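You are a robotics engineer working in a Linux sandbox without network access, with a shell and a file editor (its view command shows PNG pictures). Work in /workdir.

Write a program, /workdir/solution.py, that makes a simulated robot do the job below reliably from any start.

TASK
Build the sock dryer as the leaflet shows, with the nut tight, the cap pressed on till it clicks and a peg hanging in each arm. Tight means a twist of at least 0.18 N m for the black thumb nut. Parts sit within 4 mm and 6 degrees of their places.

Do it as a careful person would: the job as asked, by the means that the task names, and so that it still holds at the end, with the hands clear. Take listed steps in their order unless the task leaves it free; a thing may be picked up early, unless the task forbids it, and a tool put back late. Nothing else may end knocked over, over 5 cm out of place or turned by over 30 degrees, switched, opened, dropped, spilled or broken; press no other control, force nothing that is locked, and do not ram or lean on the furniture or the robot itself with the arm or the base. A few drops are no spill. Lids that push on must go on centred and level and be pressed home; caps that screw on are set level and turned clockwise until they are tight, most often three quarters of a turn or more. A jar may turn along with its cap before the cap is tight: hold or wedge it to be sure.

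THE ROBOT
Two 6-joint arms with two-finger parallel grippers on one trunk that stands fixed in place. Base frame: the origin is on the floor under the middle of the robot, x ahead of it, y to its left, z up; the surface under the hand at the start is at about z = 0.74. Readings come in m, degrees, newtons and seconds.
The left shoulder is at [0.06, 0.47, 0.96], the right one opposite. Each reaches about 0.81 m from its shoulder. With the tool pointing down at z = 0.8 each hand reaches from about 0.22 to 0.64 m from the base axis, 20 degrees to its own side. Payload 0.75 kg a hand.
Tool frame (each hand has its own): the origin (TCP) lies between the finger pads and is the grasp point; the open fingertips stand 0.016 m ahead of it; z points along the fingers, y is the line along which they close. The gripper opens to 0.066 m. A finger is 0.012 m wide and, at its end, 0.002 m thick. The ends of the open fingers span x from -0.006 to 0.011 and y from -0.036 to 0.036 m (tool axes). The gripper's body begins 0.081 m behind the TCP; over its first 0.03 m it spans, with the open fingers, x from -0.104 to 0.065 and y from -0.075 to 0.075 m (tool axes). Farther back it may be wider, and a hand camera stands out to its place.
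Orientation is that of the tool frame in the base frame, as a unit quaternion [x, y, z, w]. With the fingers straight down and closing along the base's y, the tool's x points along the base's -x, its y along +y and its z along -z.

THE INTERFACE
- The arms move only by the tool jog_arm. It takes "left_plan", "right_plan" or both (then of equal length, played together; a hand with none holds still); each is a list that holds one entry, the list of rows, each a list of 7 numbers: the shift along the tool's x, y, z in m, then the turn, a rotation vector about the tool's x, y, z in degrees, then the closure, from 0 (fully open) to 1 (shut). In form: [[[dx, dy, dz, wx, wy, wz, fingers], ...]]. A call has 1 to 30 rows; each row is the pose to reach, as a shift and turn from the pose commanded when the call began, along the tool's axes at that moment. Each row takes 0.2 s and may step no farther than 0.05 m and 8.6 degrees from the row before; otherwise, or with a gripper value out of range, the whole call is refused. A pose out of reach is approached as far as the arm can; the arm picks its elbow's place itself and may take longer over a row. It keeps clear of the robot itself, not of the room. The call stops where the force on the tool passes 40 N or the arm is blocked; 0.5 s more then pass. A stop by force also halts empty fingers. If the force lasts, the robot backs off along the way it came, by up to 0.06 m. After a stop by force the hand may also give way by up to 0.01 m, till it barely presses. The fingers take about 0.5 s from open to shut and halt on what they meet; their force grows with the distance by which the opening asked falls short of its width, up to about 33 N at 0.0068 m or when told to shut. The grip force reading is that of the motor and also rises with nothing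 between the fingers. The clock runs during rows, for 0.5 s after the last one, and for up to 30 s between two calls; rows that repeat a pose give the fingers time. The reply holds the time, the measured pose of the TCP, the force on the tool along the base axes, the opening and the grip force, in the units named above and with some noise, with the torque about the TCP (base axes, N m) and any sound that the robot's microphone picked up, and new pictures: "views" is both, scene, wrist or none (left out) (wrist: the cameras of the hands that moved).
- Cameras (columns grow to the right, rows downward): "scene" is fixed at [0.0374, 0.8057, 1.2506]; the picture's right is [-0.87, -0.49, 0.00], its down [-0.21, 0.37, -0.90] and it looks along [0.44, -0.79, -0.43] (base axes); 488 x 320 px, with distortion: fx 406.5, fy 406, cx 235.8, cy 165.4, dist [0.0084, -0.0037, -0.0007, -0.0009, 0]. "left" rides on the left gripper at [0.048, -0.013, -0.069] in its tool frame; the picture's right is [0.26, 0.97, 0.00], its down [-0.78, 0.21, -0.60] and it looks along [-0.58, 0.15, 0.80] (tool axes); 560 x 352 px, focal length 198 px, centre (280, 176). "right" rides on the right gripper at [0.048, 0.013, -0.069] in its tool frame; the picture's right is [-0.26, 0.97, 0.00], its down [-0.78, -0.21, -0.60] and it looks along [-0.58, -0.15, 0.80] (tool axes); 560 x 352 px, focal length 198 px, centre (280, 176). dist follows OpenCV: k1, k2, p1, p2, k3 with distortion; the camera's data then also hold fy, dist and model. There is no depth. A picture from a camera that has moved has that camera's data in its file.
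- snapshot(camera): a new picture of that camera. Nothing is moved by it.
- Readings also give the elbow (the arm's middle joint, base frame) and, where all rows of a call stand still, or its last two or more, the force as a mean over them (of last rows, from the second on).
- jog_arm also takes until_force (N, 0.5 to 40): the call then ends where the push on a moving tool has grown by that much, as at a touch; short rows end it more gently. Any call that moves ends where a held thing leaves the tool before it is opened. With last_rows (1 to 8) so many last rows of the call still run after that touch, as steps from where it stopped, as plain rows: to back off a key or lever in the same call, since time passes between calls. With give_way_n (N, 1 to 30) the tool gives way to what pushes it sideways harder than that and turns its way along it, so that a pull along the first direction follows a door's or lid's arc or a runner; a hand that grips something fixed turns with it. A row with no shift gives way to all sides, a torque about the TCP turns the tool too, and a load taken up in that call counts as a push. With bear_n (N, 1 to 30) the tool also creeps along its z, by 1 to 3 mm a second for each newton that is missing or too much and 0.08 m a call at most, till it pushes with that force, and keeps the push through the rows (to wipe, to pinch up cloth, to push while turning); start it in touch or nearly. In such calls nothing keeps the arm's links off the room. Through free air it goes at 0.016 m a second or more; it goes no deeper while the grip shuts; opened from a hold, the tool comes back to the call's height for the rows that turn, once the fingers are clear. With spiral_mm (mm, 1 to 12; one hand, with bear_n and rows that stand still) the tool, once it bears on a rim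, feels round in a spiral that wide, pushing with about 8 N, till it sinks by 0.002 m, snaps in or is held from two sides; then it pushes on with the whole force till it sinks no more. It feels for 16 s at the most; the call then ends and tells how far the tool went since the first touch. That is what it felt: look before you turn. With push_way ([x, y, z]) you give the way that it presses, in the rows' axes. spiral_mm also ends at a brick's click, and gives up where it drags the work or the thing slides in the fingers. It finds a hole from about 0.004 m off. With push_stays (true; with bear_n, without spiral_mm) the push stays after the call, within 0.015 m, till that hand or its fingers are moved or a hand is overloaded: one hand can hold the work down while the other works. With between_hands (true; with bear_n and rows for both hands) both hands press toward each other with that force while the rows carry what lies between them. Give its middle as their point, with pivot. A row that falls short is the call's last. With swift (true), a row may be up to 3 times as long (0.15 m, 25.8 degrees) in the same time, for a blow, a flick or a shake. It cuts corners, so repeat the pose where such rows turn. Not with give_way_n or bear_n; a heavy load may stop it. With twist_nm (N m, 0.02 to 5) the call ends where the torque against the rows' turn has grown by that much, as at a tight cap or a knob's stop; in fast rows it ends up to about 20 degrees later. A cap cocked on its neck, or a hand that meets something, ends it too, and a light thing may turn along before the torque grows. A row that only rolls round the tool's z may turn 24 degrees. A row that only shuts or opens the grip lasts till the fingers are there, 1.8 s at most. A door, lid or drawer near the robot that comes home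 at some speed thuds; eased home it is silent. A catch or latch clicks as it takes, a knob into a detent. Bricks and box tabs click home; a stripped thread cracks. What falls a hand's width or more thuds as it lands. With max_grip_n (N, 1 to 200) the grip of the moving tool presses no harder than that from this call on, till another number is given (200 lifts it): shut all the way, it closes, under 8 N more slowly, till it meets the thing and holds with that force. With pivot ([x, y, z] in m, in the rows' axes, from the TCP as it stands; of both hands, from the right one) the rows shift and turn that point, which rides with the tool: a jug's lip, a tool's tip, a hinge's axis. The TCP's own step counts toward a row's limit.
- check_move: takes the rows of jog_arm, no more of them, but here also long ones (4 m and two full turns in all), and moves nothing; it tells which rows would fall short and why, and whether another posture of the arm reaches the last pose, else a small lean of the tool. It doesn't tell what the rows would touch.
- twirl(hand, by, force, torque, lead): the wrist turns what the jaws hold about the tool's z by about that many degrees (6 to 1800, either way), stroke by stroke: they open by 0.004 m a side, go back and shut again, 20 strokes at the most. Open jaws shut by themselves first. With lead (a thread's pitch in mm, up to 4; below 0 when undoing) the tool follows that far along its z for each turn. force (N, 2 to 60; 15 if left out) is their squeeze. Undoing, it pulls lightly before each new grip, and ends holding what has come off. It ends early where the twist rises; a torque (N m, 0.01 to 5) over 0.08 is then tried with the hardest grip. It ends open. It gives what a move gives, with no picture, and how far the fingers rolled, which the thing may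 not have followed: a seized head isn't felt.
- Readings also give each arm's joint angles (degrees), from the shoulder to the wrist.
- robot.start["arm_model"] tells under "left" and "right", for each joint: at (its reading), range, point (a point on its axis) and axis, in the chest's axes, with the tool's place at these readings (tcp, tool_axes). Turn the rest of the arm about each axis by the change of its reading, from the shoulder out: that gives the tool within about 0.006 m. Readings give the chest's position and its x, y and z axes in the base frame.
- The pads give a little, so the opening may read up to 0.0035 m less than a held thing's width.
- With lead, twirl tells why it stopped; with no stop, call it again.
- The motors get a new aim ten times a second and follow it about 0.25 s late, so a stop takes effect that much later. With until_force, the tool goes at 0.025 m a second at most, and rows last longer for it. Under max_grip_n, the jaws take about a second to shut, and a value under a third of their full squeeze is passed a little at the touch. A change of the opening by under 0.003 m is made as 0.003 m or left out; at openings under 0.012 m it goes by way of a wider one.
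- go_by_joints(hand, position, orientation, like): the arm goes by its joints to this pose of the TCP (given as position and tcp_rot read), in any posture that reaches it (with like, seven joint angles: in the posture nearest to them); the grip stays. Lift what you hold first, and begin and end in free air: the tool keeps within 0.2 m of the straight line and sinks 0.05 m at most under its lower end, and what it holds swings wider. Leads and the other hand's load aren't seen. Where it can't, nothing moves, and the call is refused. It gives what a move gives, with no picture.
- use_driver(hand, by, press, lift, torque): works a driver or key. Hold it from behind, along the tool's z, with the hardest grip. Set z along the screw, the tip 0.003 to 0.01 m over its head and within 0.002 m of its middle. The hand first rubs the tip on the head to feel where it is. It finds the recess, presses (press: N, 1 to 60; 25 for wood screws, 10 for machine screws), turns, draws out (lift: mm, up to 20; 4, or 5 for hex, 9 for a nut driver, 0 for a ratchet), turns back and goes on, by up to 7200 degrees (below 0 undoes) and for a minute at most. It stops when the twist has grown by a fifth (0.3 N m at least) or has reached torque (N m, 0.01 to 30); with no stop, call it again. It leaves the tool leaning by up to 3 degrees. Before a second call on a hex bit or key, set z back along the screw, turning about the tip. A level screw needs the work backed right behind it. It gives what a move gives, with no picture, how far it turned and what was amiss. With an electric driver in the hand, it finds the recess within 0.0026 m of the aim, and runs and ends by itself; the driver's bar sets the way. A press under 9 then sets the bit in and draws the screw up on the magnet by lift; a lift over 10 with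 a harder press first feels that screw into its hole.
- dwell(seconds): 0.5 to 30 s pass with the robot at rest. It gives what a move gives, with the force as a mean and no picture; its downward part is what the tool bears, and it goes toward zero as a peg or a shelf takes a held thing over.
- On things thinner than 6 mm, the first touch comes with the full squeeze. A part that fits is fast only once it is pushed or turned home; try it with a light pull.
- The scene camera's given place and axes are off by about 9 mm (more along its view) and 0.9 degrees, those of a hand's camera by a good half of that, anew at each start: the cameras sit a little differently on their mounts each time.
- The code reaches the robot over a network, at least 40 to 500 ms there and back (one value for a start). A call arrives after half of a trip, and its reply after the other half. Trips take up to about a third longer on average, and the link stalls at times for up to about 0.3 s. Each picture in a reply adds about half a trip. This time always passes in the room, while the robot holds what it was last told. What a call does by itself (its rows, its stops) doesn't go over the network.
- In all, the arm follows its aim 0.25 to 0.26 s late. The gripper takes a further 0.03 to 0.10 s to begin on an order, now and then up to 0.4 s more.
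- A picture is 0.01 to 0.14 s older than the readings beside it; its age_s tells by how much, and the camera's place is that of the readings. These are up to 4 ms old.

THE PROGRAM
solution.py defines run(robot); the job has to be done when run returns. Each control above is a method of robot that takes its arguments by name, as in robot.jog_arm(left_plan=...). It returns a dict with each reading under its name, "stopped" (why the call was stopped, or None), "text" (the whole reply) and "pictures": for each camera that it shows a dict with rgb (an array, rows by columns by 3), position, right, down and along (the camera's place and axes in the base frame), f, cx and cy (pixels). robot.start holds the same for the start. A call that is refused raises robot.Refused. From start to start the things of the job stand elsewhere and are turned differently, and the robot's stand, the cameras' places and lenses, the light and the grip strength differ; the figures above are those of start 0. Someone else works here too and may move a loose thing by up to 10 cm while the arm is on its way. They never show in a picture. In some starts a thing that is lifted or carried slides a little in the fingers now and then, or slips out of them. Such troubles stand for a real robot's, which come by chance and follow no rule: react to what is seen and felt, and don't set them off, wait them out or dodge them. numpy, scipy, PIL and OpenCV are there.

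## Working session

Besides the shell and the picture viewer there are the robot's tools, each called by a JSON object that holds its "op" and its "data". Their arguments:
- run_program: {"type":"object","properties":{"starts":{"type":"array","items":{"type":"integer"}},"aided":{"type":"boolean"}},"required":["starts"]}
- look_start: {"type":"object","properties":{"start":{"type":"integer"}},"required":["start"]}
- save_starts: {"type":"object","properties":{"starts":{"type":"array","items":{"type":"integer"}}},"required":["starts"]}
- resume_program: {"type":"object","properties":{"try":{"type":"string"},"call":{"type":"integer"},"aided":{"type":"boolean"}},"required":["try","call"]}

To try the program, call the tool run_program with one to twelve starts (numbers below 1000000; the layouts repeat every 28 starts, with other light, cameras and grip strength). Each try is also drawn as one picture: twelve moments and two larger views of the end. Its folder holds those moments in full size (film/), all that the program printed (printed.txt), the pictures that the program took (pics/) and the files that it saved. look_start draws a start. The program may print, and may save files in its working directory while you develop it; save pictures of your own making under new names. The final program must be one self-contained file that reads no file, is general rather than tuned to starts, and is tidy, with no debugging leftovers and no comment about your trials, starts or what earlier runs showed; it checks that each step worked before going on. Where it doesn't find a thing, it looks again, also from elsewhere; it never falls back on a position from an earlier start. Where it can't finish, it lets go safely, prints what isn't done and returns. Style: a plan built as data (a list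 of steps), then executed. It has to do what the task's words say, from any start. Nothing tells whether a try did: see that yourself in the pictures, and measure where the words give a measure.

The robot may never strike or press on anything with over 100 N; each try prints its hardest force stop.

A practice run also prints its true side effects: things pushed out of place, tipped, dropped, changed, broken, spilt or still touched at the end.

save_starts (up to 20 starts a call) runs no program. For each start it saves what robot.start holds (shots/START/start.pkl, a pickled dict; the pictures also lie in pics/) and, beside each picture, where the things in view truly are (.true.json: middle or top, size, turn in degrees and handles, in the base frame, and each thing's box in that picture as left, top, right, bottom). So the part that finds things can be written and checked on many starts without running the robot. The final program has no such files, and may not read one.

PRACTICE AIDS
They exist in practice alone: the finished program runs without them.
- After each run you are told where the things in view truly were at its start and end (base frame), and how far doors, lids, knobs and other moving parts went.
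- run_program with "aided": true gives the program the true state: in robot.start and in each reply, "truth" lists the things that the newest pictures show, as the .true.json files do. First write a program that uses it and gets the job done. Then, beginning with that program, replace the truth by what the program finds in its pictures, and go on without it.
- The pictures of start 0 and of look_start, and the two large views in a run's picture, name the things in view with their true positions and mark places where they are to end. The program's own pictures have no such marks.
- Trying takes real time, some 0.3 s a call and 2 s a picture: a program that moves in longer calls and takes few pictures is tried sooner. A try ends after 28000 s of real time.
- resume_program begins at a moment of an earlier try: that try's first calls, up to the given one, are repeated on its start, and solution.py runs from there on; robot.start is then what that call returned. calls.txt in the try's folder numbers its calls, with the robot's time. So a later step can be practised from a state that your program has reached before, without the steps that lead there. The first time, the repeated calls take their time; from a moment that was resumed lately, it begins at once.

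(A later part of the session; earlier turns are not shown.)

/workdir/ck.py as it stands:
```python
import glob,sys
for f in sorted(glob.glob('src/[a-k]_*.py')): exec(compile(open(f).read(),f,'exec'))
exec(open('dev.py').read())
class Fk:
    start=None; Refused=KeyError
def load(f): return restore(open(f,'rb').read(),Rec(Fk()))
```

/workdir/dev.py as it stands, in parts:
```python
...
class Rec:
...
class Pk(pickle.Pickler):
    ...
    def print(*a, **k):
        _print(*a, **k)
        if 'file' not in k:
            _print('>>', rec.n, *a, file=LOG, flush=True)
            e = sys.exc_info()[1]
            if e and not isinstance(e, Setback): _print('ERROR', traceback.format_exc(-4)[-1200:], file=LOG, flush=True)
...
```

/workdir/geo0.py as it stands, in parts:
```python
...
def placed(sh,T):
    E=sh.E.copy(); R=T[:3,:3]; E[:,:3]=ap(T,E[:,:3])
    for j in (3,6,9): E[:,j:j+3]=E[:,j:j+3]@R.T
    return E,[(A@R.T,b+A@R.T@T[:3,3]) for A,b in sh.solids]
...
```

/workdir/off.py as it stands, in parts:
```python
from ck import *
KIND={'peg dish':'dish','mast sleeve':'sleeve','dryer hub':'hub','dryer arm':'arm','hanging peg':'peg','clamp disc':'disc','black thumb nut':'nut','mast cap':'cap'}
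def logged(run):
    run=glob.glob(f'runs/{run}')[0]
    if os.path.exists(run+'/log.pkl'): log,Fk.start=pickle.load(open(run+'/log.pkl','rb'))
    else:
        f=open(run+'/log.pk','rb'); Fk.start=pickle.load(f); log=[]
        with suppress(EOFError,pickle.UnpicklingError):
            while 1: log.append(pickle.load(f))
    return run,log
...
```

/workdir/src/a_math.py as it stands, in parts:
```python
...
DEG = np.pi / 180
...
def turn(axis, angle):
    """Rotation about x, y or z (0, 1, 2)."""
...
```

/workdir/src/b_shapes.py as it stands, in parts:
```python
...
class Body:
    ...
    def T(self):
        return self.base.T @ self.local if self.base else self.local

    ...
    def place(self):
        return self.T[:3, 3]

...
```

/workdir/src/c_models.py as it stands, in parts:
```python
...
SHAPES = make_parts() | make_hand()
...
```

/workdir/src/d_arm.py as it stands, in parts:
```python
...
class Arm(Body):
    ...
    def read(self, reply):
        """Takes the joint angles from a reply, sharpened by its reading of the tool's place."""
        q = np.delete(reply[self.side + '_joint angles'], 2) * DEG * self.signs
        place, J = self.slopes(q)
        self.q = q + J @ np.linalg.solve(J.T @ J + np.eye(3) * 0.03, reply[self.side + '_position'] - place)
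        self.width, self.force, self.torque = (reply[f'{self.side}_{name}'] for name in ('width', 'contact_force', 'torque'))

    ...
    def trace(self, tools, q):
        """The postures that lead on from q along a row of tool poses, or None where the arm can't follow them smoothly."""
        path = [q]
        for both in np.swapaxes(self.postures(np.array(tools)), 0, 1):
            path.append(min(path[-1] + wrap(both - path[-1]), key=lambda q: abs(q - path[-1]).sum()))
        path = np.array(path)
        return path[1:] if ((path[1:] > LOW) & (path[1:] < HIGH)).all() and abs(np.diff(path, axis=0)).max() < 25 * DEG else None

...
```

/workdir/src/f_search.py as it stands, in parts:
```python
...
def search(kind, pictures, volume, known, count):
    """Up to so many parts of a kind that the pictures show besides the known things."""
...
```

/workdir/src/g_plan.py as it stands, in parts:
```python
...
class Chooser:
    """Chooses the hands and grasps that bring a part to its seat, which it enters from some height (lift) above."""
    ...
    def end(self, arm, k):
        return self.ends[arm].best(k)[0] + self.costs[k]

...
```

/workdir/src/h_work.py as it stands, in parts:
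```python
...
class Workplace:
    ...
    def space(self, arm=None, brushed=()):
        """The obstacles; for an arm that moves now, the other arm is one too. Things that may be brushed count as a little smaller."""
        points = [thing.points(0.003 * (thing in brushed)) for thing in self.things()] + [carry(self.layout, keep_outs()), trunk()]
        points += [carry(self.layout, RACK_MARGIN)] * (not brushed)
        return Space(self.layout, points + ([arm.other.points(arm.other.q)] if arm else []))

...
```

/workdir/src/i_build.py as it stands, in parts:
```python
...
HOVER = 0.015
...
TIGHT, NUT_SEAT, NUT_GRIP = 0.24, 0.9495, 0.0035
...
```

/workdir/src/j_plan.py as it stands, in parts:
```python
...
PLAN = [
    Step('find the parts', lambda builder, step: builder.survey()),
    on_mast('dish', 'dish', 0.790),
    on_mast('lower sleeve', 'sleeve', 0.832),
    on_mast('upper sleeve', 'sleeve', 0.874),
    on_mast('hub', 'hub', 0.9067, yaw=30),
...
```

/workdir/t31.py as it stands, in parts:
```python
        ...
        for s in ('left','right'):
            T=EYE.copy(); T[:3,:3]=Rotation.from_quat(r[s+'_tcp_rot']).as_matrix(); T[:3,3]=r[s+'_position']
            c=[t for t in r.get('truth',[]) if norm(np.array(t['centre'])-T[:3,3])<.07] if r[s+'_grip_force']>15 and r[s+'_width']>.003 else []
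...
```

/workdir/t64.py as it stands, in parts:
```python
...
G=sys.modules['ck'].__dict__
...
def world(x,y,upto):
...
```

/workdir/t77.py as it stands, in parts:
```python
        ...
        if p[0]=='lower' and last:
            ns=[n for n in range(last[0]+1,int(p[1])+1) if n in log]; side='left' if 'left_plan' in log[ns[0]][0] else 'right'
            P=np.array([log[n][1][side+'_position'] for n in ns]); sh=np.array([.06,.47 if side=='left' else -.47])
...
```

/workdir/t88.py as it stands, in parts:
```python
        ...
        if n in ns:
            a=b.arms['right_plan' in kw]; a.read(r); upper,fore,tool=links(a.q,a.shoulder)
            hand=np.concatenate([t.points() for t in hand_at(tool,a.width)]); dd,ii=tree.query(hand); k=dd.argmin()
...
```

```bash
cd /workdir; export OMP_NUM_THREADS=1 OPENBLAS_NUM_THREADS=1; cat > t95.py <<'E'
from off import *
run,log=logged(sys.argv[1]); lo,hi=eval(sys.argv[2])
last={}
for n,name,kw,r in log:
    if lo<=n<=hi:
        A={round(t['yaw']/60+.5)%6:(round(t['centre'][2]*1000),int(t['tilt'])) for t in r.get('truth',[]) if t['name']=='dryer arm'}
        if any(a not in last or abs(last[a][0]-v[0])>1 for a,v in A.items()):
            print(n,name,*[f'{a}:{z}/{t}' for a,(z,t) in sorted(A.items())],[ (t['centre'][2],t['tilt']) for t in r['truth'] if t['name'] in('clamp disc','black thumb nut')]); last.update(A)
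E
python3 t95.py 035_start125 1200,1830 | cut -c1-200 | head -30; awk '/^CK 19/,/^CK 20/' runs/035_start125/trace.txt | cut -c1-170;  python3 t95.py 034_start96 900,2830 | cut -c1-200 | head -20; grep "CK" runs/034_start96/trace.txt | cut -d' ' -f2,4 | tr '\n' ';'
```

```text
1200 jog_arm 0:915/3 1:915/3 2:915/3 3:915/3 4:915/3 5:915/3 [(0.938, 0)]
1298 jog_arm 0:917/1 1:917/2 2:916/3 3:915/3 4:916/3 5:917/2 [(0.939, 1)]
1311 jog_arm 0:917/0 1:917/0 2:917/1 3:917/1 4:917/1 5:917/0 [(0.938, 0)]
1337 jog_arm 0:917/0 1:917/0 2:917/1 3:918/1 4:919/2 5:917/1 [(0.937, 0)]
1795 jog_arm 0:917/0 1:917/0 2:917/0 3:917/1 4:917/1 5:917/1 []
1812 jog_arm 0:917/0 1:917/0 2:917/0 3:917/1 4:919/2 5:917/1 []
CK 19 call 1746 t 3376 10:27:08
   pick 9.7s right {} skew 0 w 0.022 0.033 part [ 0.554 -0.264  0.789] pad [-0.    -0.     0.027] z [ 0.17  0.18 -0.97] q [ 20.  37.  81.   9.  50. -33.]
   sight 1751 peg 0.68 [-0.1  0.   0.7 -1.2 -0.   2.4] stand 0.73 [0.6 4.1 3. ] board 0.85 [499.6  10. ] r 1.0 0.5s
   take 1756 right True 0.022 0.0216 [-0.1  0.9  1.4 -0.   0.2 -0. ]
   from_hand 0.1s right (0, (array([50., 30., 67.,  3., 69., -9.]), np.float64(0.92)))
   sight 1765 peg 0.70 [ 1.2  0.5 -0.6  1.5 -0.6  3.9] stand 0.75 [-0.6  5.   3.6] board 0.85 [499.4   9.5] r 0.9 l 0.7 l 0.2 2.2s
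   sight 1769 peg 0.67 [ 0.8 -0.6  0.4 -2.3 -3.   0.1] stand 0.77 [-0.6  5.   2.9] board 0.80 [499.3   9.5] r 0.1 l 0.2 1.4s
   sight 1773 peg 0.69 [-0.6  0.4 -0.2  2.   2.8 -1.7] stand 0.78 [-0.6  5.1  2.7] board 0.77 [499.3   9.4] r 0.2 l 0.0 1.3s
   sight 1780 peg 0.69 [-0.2  0.  -0.3  0.   0.1  0.8] stand 0.76 [-0.6  5.   2.5] board 0.82 [499.2   9.3] r 0.3 l 0.2 1.3s
   lower 1791 True [ 0.4  0.2 53.5] [ 0.4  0.6 -0.6]
   sight 1794 peg 0.75 [-0.1 -0.4 -0.4 -0.2 -0.2  1.1] stand 0.77 [-0.3  5.   2.6] board 0.78 [499.    9.3] r 0.1 l 0.2 1.1s
   straighten 1795 -0.4 (0.84) -0.4 (0.84)
   sight 1801 peg 0.73 [ 1.1 -0.6 -1.8 -0.7 -1.5  0.4] stand 0.82 [-0.3  4.9  2.7] board 0.80 [499.    9.5] r 0.4 l 0.1 1.1s
   accept True [0.7 0.3 0.4] 0.2 0.73
CK 20 call 1801 t 3474 10:28:39
900 jog_arm 0:915/3 1:915/3 2:915/3 3:915/3 4:915/3 5:915/3 [(0.938, 0)]
1295 jog_arm 0:917/0 1:917/0 2:917/0 3:917/0 4:917/0 5:917/0 [(0.937, 0)]
1326 jog_arm 0:917/0 1:917/1 2:917/1 3:919/2 4:917/1 5:917/0 [(0.937, 0)]
00 82;01 161;02 219;03 304;04 359;05 432;06 479;07 540;08 603;09 651;10 738;11 797;12 854;13 1328;14 1415;15 1501;16 1552;17 1605;18 1657;19 1713;20 1764;21 1765;
```

```bash
cd /workdir; awk '/^CK 14/,/^CK 16/' runs/035_start138/trace.txt | grep -v "sight [0-9]*  stand" | sed 's/stand 0.*board [0-9.]* \[[^]]*\]//' | cut -c1-190
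```

```text
CK 14 call 1400 t 2295 10:09:28
   pick 17.2s right {} skew 0 w 0.022 0.033 part [ 0.668 -0.342  0.789] pad [ 0.    -0.     0.027] z [ 0.27 -0.   -0.96] q [13. 55. 48. -3. 65. 14.]
   sight 1405 peg 0.69 [0.4 0.8 1.5 0.5 0.3 5.4]  r 0.8 0.5s
   take 1410 right True 0.022 0.0213 [-0.  -0.4  0.6  0.1  0.1  0.3]
   from_hand 1.6s right None
>> 1414 peg 1: the peg needs a new grip
   gather 1429 4 peg:0.77@[0.458 0.155 0.758] up 0.1 missing []
   pick 2.3s left {} skew 15 w 0.022 0.044 part [0.458 0.155 0.758] pad [0.    0.    0.027] z [ 0.01 -0.15 -0.99] q [-39.  42.  83.  -8.  52.  74.]
   sight 1433 peg 0.75 [ 0.  -0.1 -0.2 -0.1  0.1  0. ]  l 0.8 1.6s
   take 1438 left True 0.022 0.023 [ 0.6  0.  -0.  -0.1 -0.1  0.3]
   from_hand 0.1s left (0, (array([-19.,  61.,  45.,  76., -48., -68.]), np.float64(0.939)))
   sight 1449 peg 0.34 [-0.3  2.  -1.9  2.2 -0.9 -1.1]  l 1.6 r 0.4 r 0.6 4.6s
   sight 1457 peg 0.36 [-1.  -0.8  0.8 -1.2  1.4  0.3]  l 2.0 r 1.1 r 0.7 2.3s
   sight 1465 peg 0.42 [-2.9  0.3  0.5  0.   4.7  1.4]  l 0.6 r 0.6 r 1.0 2.0s
>> 1471 peg 1: the peg needs a new grip
   gather 1486 4 peg:0.76@[ 0.465 -0.119  0.758] up 0.2 missing []
   pick 12.4s right {} skew 0 w 0.022 0.033 part [ 0.465 -0.119  0.758] pad [-0.     0.     0.027] z [-0.18  0.18 -0.97] q [ 33.  48.  73.  18.  66. 138.]
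   sight 1489 peg 0.77 [ 0.   1.   0.2 -1.4  1.3 -0.2]  r 0.9 1.6s
   take 1494 right True 0.022 0.0216 [ 0.9 -0.8 -0.9 -0.1  0.1  0. ]
   from_hand 5.8s right None
>> 1498 peg 1: the peg needs a new grip
   gather 1513 4 peg:0.76@[ 0.446 -0.153  0.759] up 0.1 missing []
   pick 16.3s right {} skew 15 w 0.0132 0.035 part [ 0.446 -0.153  0.759] pad [-0.   -0.    0.01] z [ 0.68 -0.39 -0.62] q [ 57.  48.  90. 118. -58. -45.]
   sight 1517 peg 0.87 [ 0.1 -0.8 -2.1 -0.4 -0.7  0. ]  r 1.2 0.2s
   take 1523 right True 0.0132 0.0124 [ 0.   0.3 -1.  -0.1  0.1  0.4]
   from_hand 2.6s right (np.int64(1), (array([0.   , 0.   , 0.027]), np.float64(0.022)))
   sight 1533 peg 0.72 [ 0.1  2.6  4.   0.2 -0.4  6.6]  r 1.3 l 0.7 l 0.9 3.5s
   take 1538 left True 0.022 0.0216 [ 0.2 -0.4 -0.   0.2  0.2 -0.1]
   sight 1544 peg 0.77 [-0.6 -0.7  0.6 -0.4 -0.1  0.9]  l 0.2 r 1.0 4.3s
   from_hand 0.2s left (0, (array([ -26.,   51.,   49.,  -45.,   32., -126.]), np.float64(0.92)))
   sight 1556 peg 0.81 [-0.3  0.4 -0.5  0.6  0.7  0.9]  l 1.4 r 0.7 r 1.0 0.4s
   sight 1563 peg 0.81 [ 0.1 -0.2 -0.6 -0.2  0.  -0.3]  l 0.4 r 0.8 0.4s
   sight 1570 peg 0.78 [ 0.5 -0.6  0.6  0.  -0.4  1. ]  l 0.4 r 0.7 1.3s
   rub 1579 0.4 [-0.5 -0.8 47.3] [-1.4  1.2 39.2]
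   lower 1583 True [ 0.3 -0.5 54.1] [-0.7  1.5  3.3]
   sight 1586 peg 0.74 [ 0.6  0.8  0.2 -0.   0.3 -0.9]  l 0.3 r 0.9 0.8s
   straighten 1587 1.1 (0.85) 1.1 (0.85)
   sight 1593 peg 0.82 [  1.1   0.7   0.6   1.2   4.8 -12.8]  l 0.9 r 0.4 0.6s
   accept True [-1.9  1.   0.9] 1.2 0.82
CK 15 call 1593 t 2721 10:15:44
   pick 12.7s right {} skew 0 w 0.022 0.033 part [ 0.668 -0.389  0.789] pad [0.    0.    0.027] z [ 0.27  0.41 -0.87] q [ -1.  52.  58.  30.  60. -71.]
   sight 1599 peg 0.74 [-0.4  0.3  0.9 -0.4 -1.9 -1. ]  r 1.1 0.4s
   take 1606 right True 0.022 0.0216 [-1.5 -0.2 -0.8  0.1 -0.3 -0.2]
   from_hand 4.3s right None
>> 1610 peg 2: the peg needs a new grip
   gather 1628 4 peg:0.77@[ 0.462 -0.018  0.758] up 0.2 missing []
   pick 7.5s right {} skew 0 w 0.022 0.033 part [ 0.668 -0.295  0.789] pad [-0.     0.     0.027] z [ 0.5  -0.02 -0.87] q [ 19.  48.  64. -15.  43.  32.]
   sight 1631 peg 0.71 [ 0.2  1.5  1.3 -0.3 -0.5  1.8]  r 0.7 0.9s
   take 1636 right True 0.022 0.0213 [ 0.3  0.2  0.4  0.1 -0.  -0.1]
   from_hand 1.8s right None
>> 1640 peg 2: the peg needs a new grip
   gather 1655 4 peg:0.75@[0.436 0.126 0.758] up 0.1 missing []
   pick 4.3s left {} skew 0 w 0.0132 0.024 part [0.436 0.126 0.758] pad [-0.     0.     0.009] z [-0.31 -0.75 -0.59] q [-24.  51.  86. 115. -62. -32.]
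   sight 1659 peg 0.69 [ 2.   0.2 -2.5 -0.2 -1.   2.1]  l 0.8 1.6s
   take 1665 left True 0.0132 0.0124 [ 0.4 -0.9  0.8  0.2  0.2 -0.2]
   from_hand 1.7s left (np.int64(1), (array([0.   , 0.   , 0.027]), np.float64(0.022)))
   sight 1677 peg 0.82 [-1.2 -0.6  1.7  0.6  1.2 -0.3]  l 0.6 r 0.6 r 0.8 1.8s
   take 1682 right True 0.022 0.0213 [ 0.1  0.5 -0.5 -0.1  0.  -0.2]
   sight 1688 peg 0.72 [-0.3  0.3  0.4 -0.   0.8 -4.7]  r 0.1 l 0.4 1.3s
   from_hand 2.7s right None
>> 1692 peg 2: the peg needs a new grip
   gather 1706 4 peg:0.77@[ 0.438 -0.134  0.759] up 0.1 missing []
   pick 2.0s right {} skew 30 w 0.022 0.054 part [ 0.438 -0.134  0.759] pad [ 0.    -0.     0.027] z [ 0.07 -0.14 -0.99] q [ 45.  50.  66.  -8.  69. 145.]
   sight 1709 peg 0.71 [ 0.2 -0.1 -0.3 -0.6 -0.9 -1.3]  r 1.1 1.3s
   take 1715 right True 0.022 0.024 [ 0.5  0.4 -1.9 -0.1 -0.1 -0.1]
   from_hand 0.1s right (0, (array([28., 59., 42., 81., 27., 95.]), np.float64(0.927)))
   sight 1725 peg 0.35 [-0.5  2.5  4.   9.2  3.8 -0.5]  r 0.9 l 0.7 l 0.6 1.5s
   sight 1732 peg 0.39 [-5.   6.9  2.1 17.2  9.6  0.5]  r 1.0 l 0.5 l 0.3 1.7s
   sight 1739 peg 0.36 [ 2.6 -1.9  2.1 -0.9 -1.  -0.3]  r 3.2 l 0.8 l 0.9 3.2s
>> 1745 peg 2: the peg needs a new grip
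   gather 1759 4 peg:0.74@[ 0.471 -0.094  0.759] up 0.1 missing []
   pick 1.6s right {} skew 0 w 0.022 0.033 part [ 0.471 -0.094  0.759] pad [-0.     0.     0.027] z [ 0.01 -0.13 -0.99] q [ 42.  53.  61.  -5.  74. 150.]
   sight 1763 peg 0.73 [ 0.4  0.1 -0.4 -0.3  0.5 -0.7]  r 0.5 1.0s
   take 1770 right True 0.022 0.0216 [ 0.5 -0.6 -0.1 -0.1  0.2  0. ]
   from_hand 0.0s right (0, (array([  25.,   66.,   36.,  106.,   40., -108.]), np.float64(0.939)))
   sight 1781 peg 0.76 [ 0.2 -0.3 -0.1  1.   0.9  1.3]  r 0.8 l 0.7 l 0.6 2.9s
   sight 1788 peg 0.72 [-0.2 -0.3  0.2  0.2 -0.1 -0.8]  r 0.3 l 0.4 1.5s
   lower 1802 True [-0.2 -0.5 51.9] [ 0.1  0.8 23.5]
   sight 1805 peg 0.74 [-0.9  0.8 -1.8  0.9  0.3  1.7]  r 0.3 l 0.1 1.0s
   straighten 1806 -0.1 (0.88) -0.1 (0.88)
   sight 1812 peg 0.82 [-2.3  2.   0.1  2.   1.5 64.3]  r 1.2 l 0.8 0.2s
   accept True [ 3.1 -1.5  0.4] 3.3 0.82
CK 16 call 1812 t 3189 10:21:27
```

```bash
cd /workdir; cat > t96.py <<'E'
import glob,re,collections
R=collections.defaultdict(list)
for f in sorted(glob.glob('runs/03[2-9]_*/trace.txt')):
    L=open(f).read().split('\n')
    for i,l in enumerate(L):
        m=re.search(r'pick .*skew (\d+) w ([\d.]+) .*part \[\s*(\S+)\s+(\S+)\s+([\d.]+)',l)
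        if not m: continue
        t=s=None
        for k in L[i+1:i+12]:
            if ' pick ' in k or k.startswith('>>'): break
            if k.strip().startswith('take') and t is None: t=k.split()
            elif t and k.strip().startswith('sight'): s=float(k.split()[3]) if k.split()[2]!='stand' else None; break
        if t:
            w=float(m[2]); lying=float(m[5])<.775 if w in(.022,.0132,.0072) else None
            R[(w,lying,0 if int(m[1])<3 else 15 if int(m[1])<20 else 30)].append((t[3]=='True',round((float(t[5])-w)*1000,1),s))
for k,v in sorted(R.items(),key=str):
    print(k,len(v),'missed',sum(not a for a,_,_ in v),'low',[(d,s) for a,d,s in v if s is not None and s<.55], 'wide',[(d,s) for a,d,s in v if d>.6 and (s is None or s>=.55)])
E
python3 t96.py
```

```text
(0.008, None, 0) 1 missed 0 low [] wide []
(0.008, None, 15) 1 missed 0 low [] wide []
(0.0092, None, 0) 139 missed 0 low [] wide []
(0.0092, None, 15) 7 missed 0 low [] wide []
(0.0092, None, 30) 6 missed 0 low [] wide []
(0.0129, None, 0) 15 missed 1 low [] wide []
(0.0129, None, 15) 4 missed 0 low [(0.3, 0.53)] wide []
(0.0129, None, 30) 4 missed 3 low [] wide []
(0.0132, True, 0) 2 missed 0 low [] wide []
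(0.0132, True, 15) 1 missed 0 low [] wide []
(0.017, None, 0) 32 missed 0 low [] wide []
(0.017, None, 15) 3 missed 0 low [] wide []
(0.022, False, 0) 161 missed 0 low [] wide [(3.7, 0.72)]
(0.022, True, 0) 6 missed 0 low [] wide []
(0.022, True, 15) 2 missed 0 low [(1.0, 0.34), (-0.4, 0.48)] wide []
(0.022, True, 30) 1 missed 0 low [(2.0, 0.35)] wide []
(0.0254, None, 0) 33 missed 0 low [(-0.8, 0.48)] wide []
(0.026, None, 0) 61 missed 0 low [] wide []
(0.0264, None, 0) 12 missed 0 low [(-1.8, 0.4)] wide []
(0.0312, None, 0) 27 missed 0 low [] wide []
(0.0312, None, 15) 2 missed 0 low [] wide [(0.7, 0.7)]
(0.0542, None, 0) 29 missed 1 low [] wide []
(0.058, None, 0) 31 missed 0 low [] wide []
```

```bash
cd /workdir; export OMP_NUM_THREADS=1 OPENBLAS_NUM_THREADS=1; grep -h -A4 "skew [23][0-9] w 0.0129" runs/03[2-9]_*/trace.txt | grep "pick\|take\|>>" | cut -c1-170; cat > t97.py <<'E'
from t64 import *
G['say']=lambda *a:None
for mx,my in ((.585,.02),(.595,.02),(.535,.02),(.535,-.13)):
  for yaw in (0,15,30,45):
    out=[]
    for i in (15,16,17,18):
        b=world(mx,my,i); b.stand.local=turn(2,yaw*DEG); step=PLAN[i]
        c=Chooser(b.space(),b.arms,'peg',b.placed[step.base].T@step.seat,step.depth+HOVER)
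        s=''
        for arm in b.arms:
            ok=[k for k in range(len(c.tools)) if c.ends[arm].bounds[k]<np.inf and c.end(arm,k)<np.inf]
            s+=f' {arm.side[0]}:'+'/'.join(str(sum(c.widths[k]==w for k in ok)) for w in (.022,.0132,.0072))
        out.append(s)
    print(mx,my,yaw,*out,sep=' |',flush=True)
E
timeout 550 python3 t97.py
```

```text
   pick 58.2s left {'daring': True} skew 23 w 0.0129 0.042 part [0.573 0.2   0.758] pad [ 0.041 -0.013  0.01 ] z [ 0.27 -0.55 -0.79] q [-14.  41.  94. -59.  32. -84.]
   take 690 left False 0.0129 0.0 [-0.5 -0.8 -0.4  0.3  0.1 -0.1]
>> 690 arm 6: the arm is not between the fingers
   pick 3.2s left {'daring': True} skew 36 w 0.0129 0.052 part [0.772 0.317 0.749] pad [0.039 0.012 0.01 ] z [ 0.56 -0.34 -0.75] q [  -4.   69.   40.  -30.   40. -130.]
>> 1184 arm 6: the left arm cannot reach that far
   pick 3.5s left {'daring': True} skew 43 w 0.0129 0.054 part [0.771 0.317 0.75 ] pad [0.039 0.013 0.01 ] z [ 0.61 -0.32 -0.73] q [ -5.  67.  43. -29.  35.  42.]
0.585 |0.02 |0 | l:30/0/0 r:0/0/0 | l:0/0/0 r:24/0/0 | l:72/8/0 r:0/0/0 | l:0/0/0 r:72/8/0
0.585 |0.02 |15 | l:54/3/0 r:0/0/0 | l:0/0/0 r:0/0/0 | l:78/8/0 r:0/0/0 | l:0/0/0 r:60/8/0
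0.585 |0.02 |30 | l:60/5/0 r:0/0/0 | l:0/0/0 r:0/0/0 | l:84/8/0 r:30/0/0 | l:0/0/0 r:60/4/0
0.585 |0.02 |45 | l:72/8/0 r:0/0/0 | l:3/0/0 r:0/0/0 | l:84/8/0 r:45/3/0 | l:0/0/0 r:36/2/0
0.595 |0.02 |0 | l:27/0/0 r:0/0/0 | l:0/0/0 r:15/0/0 | l:72/8/0 r:0/0/0 | l:0/0/0 r:72/8/0
0.595 |0.02 |15 | l:42/2/0 r:0/0/0 | l:0/0/0 r:0/0/0 | l:72/8/0 r:0/0/0 | l:0/0/0 r:60/8/0
0.595 |0.02 |30 | l:60/4/0 r:0/0/0 | l:0/0/0 r:0/0/0 | l:84/8/0 r:24/0/0 | l:0/0/0 r:60/4/0
0.595 |0.02 |45 | l:66/8/0 r:0/0/0 | l:0/0/0 r:0/0/0 | l:84/8/0 r:42/3/0 | l:0/0/0 r:33/1/0
0.535 |0.02 |0 | l:45/1/0 r:0/0/0 | l:0/0/0 r:36/1/0 | l:84/8/0 r:0/0/0 | l:15/0/0 r:75/8/0
0.535 |0.02 |15 | l:63/4/0 r:0/0/0 | l:3/0/0 r:24/0/0 | l:84/8/0 r:18/0/0 | l:3/0/0 r:72/8/0
0.535 |0.02 |30 | l:72/6/0 r:0/0/0 | l:12/0/0 r:3/0/0 | l:96/8/0 r:33/1/0 | l:0/0/0 r:66/5/0
0.535 |0.02 |45 | l:75/8/0 r:0/0/0 | l:24/0/0 r:0/0/0 | l:96/8/0 r:57/3/0 | l:0/0/0 r:60/4/0
0.535 |-0.13 |0 | l:6/0/0 r:21/0/0 | l:0/0/0 r:66/3/0 | l:60/8/0 r:57/1/0 | l:0/0/0 r:96/8/0
0.535 |-0.13 |15 | l:30/2/0 r:21/0/0 | l:0/0/0 r:48/0/0 | l:66/8/0 r:66/3/0 | l:0/0/0 r:84/8/0
0.535 |-0.13 |30 | l:48/4/0 r:24/0/0 | l:0/0/0 r:27/0/0 | l:72/8/0 r:78/6/0 | l:0/0/0 r:84/5/0
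0.535 |-0.13 |45 | l:60/8/0 r:36/0/0 | l:0/0/0 r:24/0/0 | l:72/8/0 r:84/5/0 | l:0/0/0 r:72/4/0
```

```bash
cd /workdir; grep -B4 "take.*False" runs/03[3-9]_*/trace.txt | grep "pick\|take\|from_hand" | cut -c6-200; echo; awk '/^CK 12/,/^CK 13/' runs/035_start136/trace.txt | grep -v wind | cut -c1-150 | head -12;  awk '/^CK 10/,/^CK 11/' runs/035_start123/trace.txt | cut -c1-250 | head -22
```

```text
033_start78/trace.txt-   pick 28.2s left {'daring': True} skew 54 w 0.0129 0.062 part [0.577 0.2   0.759] pad [-0.025 -0.003  0.01 ] z [ 0.49 -0.22 -0.84] q [-31.  44.  88.  13.  15. 165.]
033_start78/trace.txt:   take 642 left False 0.0129 0.0 [ 0.8 -0.1  0.7  0.2 -0.  -0.6]
033_start78/trace.txt-   pick 42.9s left {'daring': True} skew 0 w 0.0129 0.024 part [0.573 0.201 0.761] pad [ 0.04  -0.014  0.01 ] z [-0.01 -0.32 -0.95] q [ -17.   48.   70.  -22.   58. -101.]
033_start78/trace.txt:   take 667 left False 0.0129 0.0 [ 0.1  0.4  0.9 -0.1  0.1  0.3]
033_start78/trace.txt-   pick 58.2s left {'daring': True} skew 23 w 0.0129 0.042 part [0.573 0.2   0.758] pad [ 0.041 -0.013  0.01 ] z [ 0.27 -0.55 -0.79] q [-14.  41.  94. -59.  32. -84.]
033_start78/trace.txt:   take 690 left False 0.0129 0.0 [-0.5 -0.8 -0.4  0.3  0.1 -0.1]
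033_start82/trace.txt-   pick 3.1s left {'daring': True} skew 47 w 0.0129 0.058 part [0.746 0.332 0.749] pad [0.042 0.012 0.01 ] z [ 0.57 -0.44 -0.7 ] q [  -0.   65.   50.  -48.   38. -104.]
033_start82/trace.txt:   take 849 left False 0.0129 0.0 [-0.3  0.5  0.8  0.  -0.2  0.2]
034_start47/trace.txt-   pick 20.3s right {} skew 0 w 0.0542 0.066 part [ 0.501 -0.374  0.753] pad [-0.     0.     0.004] z [ 0.29 -0.18 -0.94] q [ 19.  32. 108. -31.  31.  74.]
034_start47/trace.txt:   take 744 right False 0.0542 0.0 [-0.8  0.   0.1  0.   0.1  0.2]
035_start115/trace.txt-   take 701 left True 0.0092 0.0082 [-0.5  0.2  0.4 -0.1 -0.1 -0.2]
035_start115/trace.txt-   from_hand 1.2s left (np.int64(1), (array([0.015, 0.   , 0.01 ]), np.float64(0.0129)))
035_start115/trace.txt:   take 719 right False 0.0129 0.0 [-0.   0.1 -0.4  0.  -0.1 -0.1]

CK 12 call 739 t 1370 09:48:52
>> 741 tighten the nut: no free way for the right arm
>> 741 tighten the nut: no free way for the right arm
>> 741 tighten the nut: no free way for the right arm
   sight 745  stand 0.72 [-1.9  0.6 -0.9] board 0.83 [435.2  19.6] r 1.0 0.1s
   sight 754 nut 0.80 [ 1.1  0.6  0.  -0.2  0.2  0.3] stand 0.74 [-1.  -0.3 -0.6] board 0.80 [435.4  20.1] l 1.2 0.2s
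   sight 784 nut 0.83 [ 0.7  0.3 -0.5  0.5 -0.3 -0.1] stand 0.66 [-0.   0.3 -0.7] board 0.71 [435.3  19.6] l 1.2 0.4s
   sight 816 nut 0.81 [ 0.3 -0.1 -1.1 -0.   0.2 -1.8] stand 0.67 [ 0.3  0.5 -1.3] board 0.75 [435.3  19.4] l 0.4 0.2s
   sight 847 nut 0.76 [ 0.3 -0.  -0.9  0.  -0.5  0.6] stand 0.68 [ 0.5  0.8 -1.1] board 0.72 [435.4  19.4] l 0.2 0.3s
   sight 877 nut 0.76 [ 0.3 -0.  -1.  -0.3  0.1  0.5] stand 0.68 [ 1.1  1.6 -1.2] board 0.79 [435.4  19.2] l 0.6 0.6s
   sight 907 nut 0.76 [ 0.6  0.2 -0.7  0.   0.2 -0.4] stand 0.69 [ 1.7  2.2 -1.5] board 0.76 [435.3  19. ] l 0.4 0.6s
   sight 937 nut 0.70 [ 0.5 -0.1 -1.   0.2  0.6  0.7] stand 0.68 [ 2.3  2.6 -1.3] board 0.82 [435.2  18.9] l 0.3 0.7s
CK 10 call 749 t 1272 09:47:37
   pick 63.9s right {} skew 0 w 0.0542 0.066 part [ 0.479 -0.377  0.753] pad [0.    0.    0.005] z [-0.34 -0.01 -0.94] q [13. 47. 78. -4. 75.  6.]
   NOTE 751 left hand out of reach, approached as far as the arm can row 12 (row 12: the arm can't take that pose from this posture; short by 0.013 m and 6.0 degrees)
>> 751 disc: the left arm was stopped
   pick 42.7s right {} skew 0 w 0.0542 0.066 part [ 0.479 -0.377  0.753] pad [0.    0.    0.005] z [-0.33 -0.07 -0.94] q [15. 47. 77. -7. 76. -1.]
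   sight 758 disc 0.71 [-0.2  0.3 -0.5 -0.1 -0.1 -0.1] stand 0.00 [-0.1  0.6 -6.1] board 0.79 [ 486.9 -128.4] r 0.5 4.2s
   take 764 right True 0.0542 0.0526 [-0.1 -0.4 -0.3 -0.2 -0.3  0.2]
   from_hand 0.4s right (0, (array([ 49.,  39.,  55., -27.,  84., -97.]), np.float64(0.936)))
   NOTE 772 left hand out of reach, approached as far as the arm can row 24 (row 24: the arm would meet the other arm; short by 0.017 m and 4.0 degrees)
>> 772 disc: the left arm was stopped
   NOTE 773 right hand out of reach, approached as far as the arm can row 1 (row 1: the arm would meet the other arm; short by 0.007 m and 1.0 degrees)
   from_hand 0.1s right (0, (array([ 35.,  30.,  70.,  10.,  68., 122.]), np.float64(0.936)))
   sight 787 disc 0.67 [ 0.6  0.8  0.3 -1.1  0.  -0.7] stand 0.73 [-0.3  1.  -5.6] board 0.89 [ 486.8 -128.4] r 0.3 l 0.3 l 0.5 3.4s
   sight 794 disc 0.77 [-0.2 -0.2 -0.1 -0.5 -0.2 -0.4] stand 0.74 [-0.3  1.8 -5.4] board 0.88 [ 486.9 -128.4] r 0.2 l 0.4 1.5s
   lower 809 True [-1.9  0.4 42.9] [1.5 0.9 1.6]
   sight 812 disc 0.69 [ 0.4 -0.5  0.  -0.1  1.   0.7] stand 0.69 [-0.2  1.8 -5.3] board 0.86 [ 486.8 -128.5] r 0.1 l 0.3 1.6s
   sight 818 disc 0.81 [-0.9  0.6  1.8  0.2 -0.  -1.2] stand 0.80 [-0.3  1.5 -5.3] board 0.86 [ 486.6 -128.5] r 0.5 l 0.1 0.9s
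   accept True [1.1 0.6 1.7] 0.2 0.81
CK 11 call 818 t 1448 09:51:22
```

```bash
cd /workdir; export OMP_NUM_THREADS=1 OPENBLAS_NUM_THREADS=1; cat > t98.py <<'E'
from off import *
for run in sorted(glob.glob('runs/03[45]_*')):
    L=open(run+'/trace.txt').read()
    if 'CK 14' not in L: continue
    seg=L[L.index('CK 12'):L.index('CK 13')].split('\n')
    S=[l.split() for l in seg if 'sight' in l and ' nut ' in l]; W=[float(l.split()[2]) for l in seg if ' wind ' in l]
    zs=[]
    for s in S[1:]:
        u=pickle.Unpickler(open(f'{run}/s{int(s[1]):04d}.pkl','rb')); rec=Rec(Fk())
        u.persistent_load=lambda i: rec if i[0]=='robot' else SHAPES[i[1]] if i[0]=='shape' else globals()[i[1]]
        x,n=u.load(); zs.append(x[1].place[2])
    print(run[5:],len(S),' '.join(f'{1000*(z-NUT_SEAT):.1f}' for z in zs[-9:]),'| max before',max(W[:-25]),'med',np.median(W),'last',W[-5:])
E
python3 t98.py
```

```text
034_start106 37 2.9 2.3 2.7 2.4 0.6 2.0 1.8 1.5 1.2 | max before 0.14 med 0.09 last [0.17, 0.28, 0.28, 0.42, 0.29]
034_start109 10 6.9 6.3 5.8 5.0 4.3 3.4 3.0 2.1 1.4 | max before 0.1 med 0.04 last [0.27, 0.33, 0.2, 0.35, 0.26]
034_start35 13 6.1 5.0 4.7 4.3 3.4 2.9 2.5 1.6 1.1 | max before 0.12 med 0.06 last [0.2, 0.32, 0.2, 0.43, 0.26]
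034_start41 16 5.2 4.7 4.1 3.7 3.2 2.7 2.3 1.7 0.9 | max before 0.11 med 0.06 last [0.27, 0.34, 0.17, 0.31, 0.26]
034_start47 11 7.1 6.6 6.1 5.1 4.3 3.6 2.0 1.3 0.6 | max before 0.12 med 0.05 last [0.21, 0.3, 0.19, 0.3, 0.25]
034_start55 13 6.0 5.2 5.4 4.7 3.7 3.2 2.7 1.9 1.3 | max before 0.1 med 0.05 last [0.21, 0.36, 0.19, 0.4, 0.26]
034_start71 11 7.6 6.5 5.7 5.0 4.4 3.5 2.9 1.8 1.3 | max before 0.11 med 0.06 last [0.26, 0.32, 0.22, 0.32, 0.24]
034_start96 23 4.2 3.8 3.4 3.0 2.8 2.6 2.2 1.7 1.6 | max before 0.19 med 0.1 last [0.32, 0.29, 0.27, 0.35, 0.29]
035_start115 17 4.2 3.7 3.4 2.9 2.5 2.0 1.7 1.2 0.8 | max before 0.12 med 0.06 last [0.2, 0.36, 0.16, 0.4, 0.25]
035_start118 10 7.1 6.0 5.6 4.8 4.0 3.1 2.3 1.5 0.4 | max before 0.1 med 0.04 last [0.19, 0.35, 0.22, 0.38, 0.27]
035_start122 17 4.6 4.1 3.6 3.2 2.8 2.5 1.9 1.5 1.1 | max before 0.14 med 0.06 last [0.13, 0.24, 0.11, 0.41, 0.26]
035_start123 10 7.5 7.1 5.8 5.4 4.2 3.3 3.4 2.2 1.2 | max before 0.11 med 0.05 last [0.21, 0.18, 0.04, 0.35, 0.25]
035_start125 13 6.1 5.7 4.9 4.3 3.6 3.1 2.5 2.1 1.3 | max before 0.12 med 0.065 last [0.28, 0.3, 0.27, 0.33, 0.24]
035_start129 13 6.3 5.7 5.1 4.4 4.1 3.1 2.5 0.8 0.2 | max before 0.13 med 0.06 last [0.17, 0.35, 0.22, 0.37, 0.23]
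035_start132 11 7.2 7.0 5.3 4.5 3.7 2.9 2.2 1.5 0.9 | max before 0.1 med 0.04 last [0.03, 0.29, 0.22, 0.29, 0.23]
035_start133 13 6.9 6.2 5.4 4.3 3.4 3.4 2.5 2.3 1.5 | max before 0.1 med 0.05 last [0.17, 0.29, 0.25, 0.43, 0.24]
035_start136 10 7.7 7.2 6.1 5.2 4.2 3.5 2.5 2.0 1.0 | max before 0.1 med 0.05 last [0.22, 0.33, 0.22, 0.31, 0.24]
035_start138 23 3.0 2.8 2.3 1.8 1.6 1.3 1.0 0.6 0.5 | max before 0.13 med 0.06 last [0.12, 0.44, 0.22, 0.32, 0.26]
```

```bash
cd /workdir; export OMP_NUM_THREADS=1 OPENBLAS_NUM_THREADS=1; cat > t99.py <<'E'
from off import *
for run in sys.argv[1:]:
    d,log=logged(run); L=open(d+'/trace.txt').read(); seg=L[L.index('CK 12'):L.index('CK 13')].split('\n')
    W={int(l.split()[1]):float(l.split()[2]) for l in seg if ' wind ' in l}; hi=max(W); print(run)
    out=[]
    for n,name,kw,r in log:
        if hi-32<=n<=hi+3:
            T={t['name']:t for t in r.get('truth',[])}; nut=T.get('black thumb nut'); hub=T.get('dryer hub')
            side='left' if 'left_plan' in kw else 'right' if 'right_plan' in kw else side
            R=Rotation.from_quat(r[side+'_tcp_rot']).as_matrix(); h=np.arctan2(R[1,1],R[0,1])/DEG
            out.append(f"{name[0]} h{h:.1f} w{1000*r[side+'_width']:.0f} T{W.get(n,'-')} nut {nut and nut['yaw']} hub {hub and hub['yaw']}")
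    print('\n'.join(' | '.join(out[i:i+4]) for i in range(0,len(out),4)))
E
python3 t99.py 035_start129 035_start118 034_start96; grep -n "nut" runs/035_start129/printed.txt; python3 - <<'E'
import pickle
f=open('/workdir/runs/035_start129/log.pk','rb'); s=pickle.load(f); print(s['truth'][0], len(s['truth']))
E
```

```text
035_start129
{'name': 'peg dish', 'centre': [0.464, 0.208, 0.77], 'size': [0.09, 0.09, 0.042], 'yaw': -79.0, 'tilt': 0, 'foot_top_z': [0.749, 0.791]} 16Traceback (most recent call last):
  File "/workdir/t99.py", line 10, in <module>
    R=Rotation.from_quat(r[side+'_tcp_rot']).as_matrix(); h=np.arctan2(R[1,1],R[0,1])/DEG
                         ~^^^^^^^^^^^^^^^^^
KeyError: 'right_tcp_rot'
```

```bash
cd /workdir; export OMP_NUM_THREADS=1 OPENBLAS_NUM_THREADS=1; sed -i "s/if hi-32<=n<=hi+3:/if hi-26<=n<=hi+3 and name!='snapshot':/" t99.py; python3 t99.py 035_start129 035_start118 034_start96
```

```text
035_start129
j h108.1 w28 T0.08 nut None hub -101.0 | j h94.8 w28 T0.07 nut None hub -101.0 | j h82.0 w28 T0.09 nut None hub -102.0 | j h79.8 w28 T0.09 nut None hub -102.0
j h79.7 w28 T- nut None hub -102.0 | j h79.8 w44 T- nut None hub -102.0 | j h79.8 w66 T- nut None hub -102.0 | d h79.8 w66 T- nut None hub -102.0
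j h79.9 w44 T- nut None hub -102.0 | j h171.8 w44 T- nut None hub -102.0 | j h171.4 w28 T- nut None hub -102.0 | j h159.0 w28 T0.1 nut None hub -102.0
j h146.4 w28 T0.13 nut None hub -102.0 | j h133.7 w28 T0.14 nut None hub -102.0 | j h120.7 w28 T0.2 nut None hub -104.0 | j h118.2 w28 T0.24 nut None hub -104.0
j h115.6 w28 T0.35 nut None hub -104.0 | d h115.6 w28 T0.2 nut None hub -104.0 | j h113.1 w28 T0.27 nut None hub -104.0 | j h110.7 w28 T0.27 nut None hub -104.0
j h107.9 w28 T0.36 nut None hub -104.0 | d h107.8 w28 T0.17 nut None hub -104.0 | j h105.8 w28 T0.35 nut None hub -104.0 | d h105.8 w28 T0.22 nut None hub -104.0
j h103.2 w28 T0.37 nut None hub -104.0 | d h103.1 w28 T0.23 nut None hub -104.0 | j h103.0 w28 T- nut None hub -104.0 | j h103.2 w44 T- nut None hub -104.0
j h-170.6 w0 T- nut None hub -104.0
035_start118
j h178.4 w31 T- nut None hub -33.0 | j h166.0 w31 T0.08 nut None hub -33.0 | j h153.5 w31 T0.05 nut None hub -33.0 | j h141.1 w31 T0.1 nut None hub -33.0
j h128.8 w31 T0.05 nut None hub -33.0 | j h115.4 w29 T-0.04 nut None hub -33.0 | j h103.9 w29 T0.25 nut None hub -33.0 | j h101.9 w29 T0.25 nut None hub -33.0
j h99.4 w29 T0.22 nut None hub -33.0 | j h97.1 w29 T0.25 nut None hub -33.0 | j h94.7 w29 T0.22 nut None hub -33.0 | j h92.4 w29 T0.34 nut None hub -33.0
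d h92.2 w29 T0.19 nut None hub -33.0 | j h89.9 w29 T0.35 nut None hub -33.0 | d h89.5 w29 T0.21 nut None hub -33.0 | j h87.0 w29 T0.32 nut None hub -33.0
d h86.7 w29 T0.2 nut None hub -33.0 | j h84.7 w29 T0.37 nut None hub -33.0 | d h84.2 w29 T0.19 nut None hub -33.0 | j h82.5 w29 T0.32 nut None hub -33.0
d h82.0 w29 T0.19 nut None hub -33.0 | j h80.1 w29 T0.36 nut None hub -33.0 | d h79.8 w29 T0.19 nut None hub -33.0 | j h77.5 w29 T0.35 nut None hub -33.0
d h77.3 w29 T0.22 nut None hub -33.0 | j h75.5 w29 T0.38 nut None hub -33.0 | d h75.1 w29 T0.27 nut None hub -33.0 | j h75.1 w29 T- nut None hub -33.0
j h75.1 w44 T- nut None hub -33.0 | j h-108.9 w0 T- nut None hub -33.0
034_start96
j h167.9 w29 T0.12 nut None hub 89.0 | j h155.6 w29 T0.12 nut None hub 89.0 | j h155.0 w29 T- nut None hub 89.0 | j h155.4 w44 T- nut None hub 89.0
j h-154.0 w44 T- nut None hub 89.0 | j h-154.0 w30 T- nut None hub 89.0 | j h-166.9 w30 T0.07 nut None hub 89.0 | j h-179.2 w30 T0.09 nut None hub 89.0
j h168.1 w30 T0.07 nut None hub 88.0 | j h155.5 w29 T0.13 nut None hub 88.0 | j h155.2 w29 T- nut None hub 88.0 | j h155.3 w44 T- nut None hub 88.0
j h155.3 w66 T- nut None hub 88.0 | d h155.3 w66 T- nut None hub 88.0 | j h155.4 w44 T- nut None hub 88.0 | j h-154.0 w44 T- nut None hub 88.0
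j h-154.2 w30 T- nut None hub 88.0 | j h-167.0 w29 T0.16 nut None hub 88.0 | j h-179.4 w29 T0.16 nut None hub 88.0 | j h168.4 w29 T0.22 nut None hub 88.0
j h165.7 w29 T0.33 nut None hub 88.0 | j h163.1 w29 T0.32 nut None hub 88.0 | j h161.2 w29 T0.29 nut None hub 88.0 | j h158.3 w29 T0.27 nut None hub 88.0
j h156.1 w29 T0.35 nut None hub 88.0 | d h156.1 w29 T0.29 nut None hub 88.0 | j h155.8 w29 T- nut None hub 88.0 | j h155.9 w44 T- nut None hub 88.0
j h156.5 w44 T- nut None hub 88.0
```

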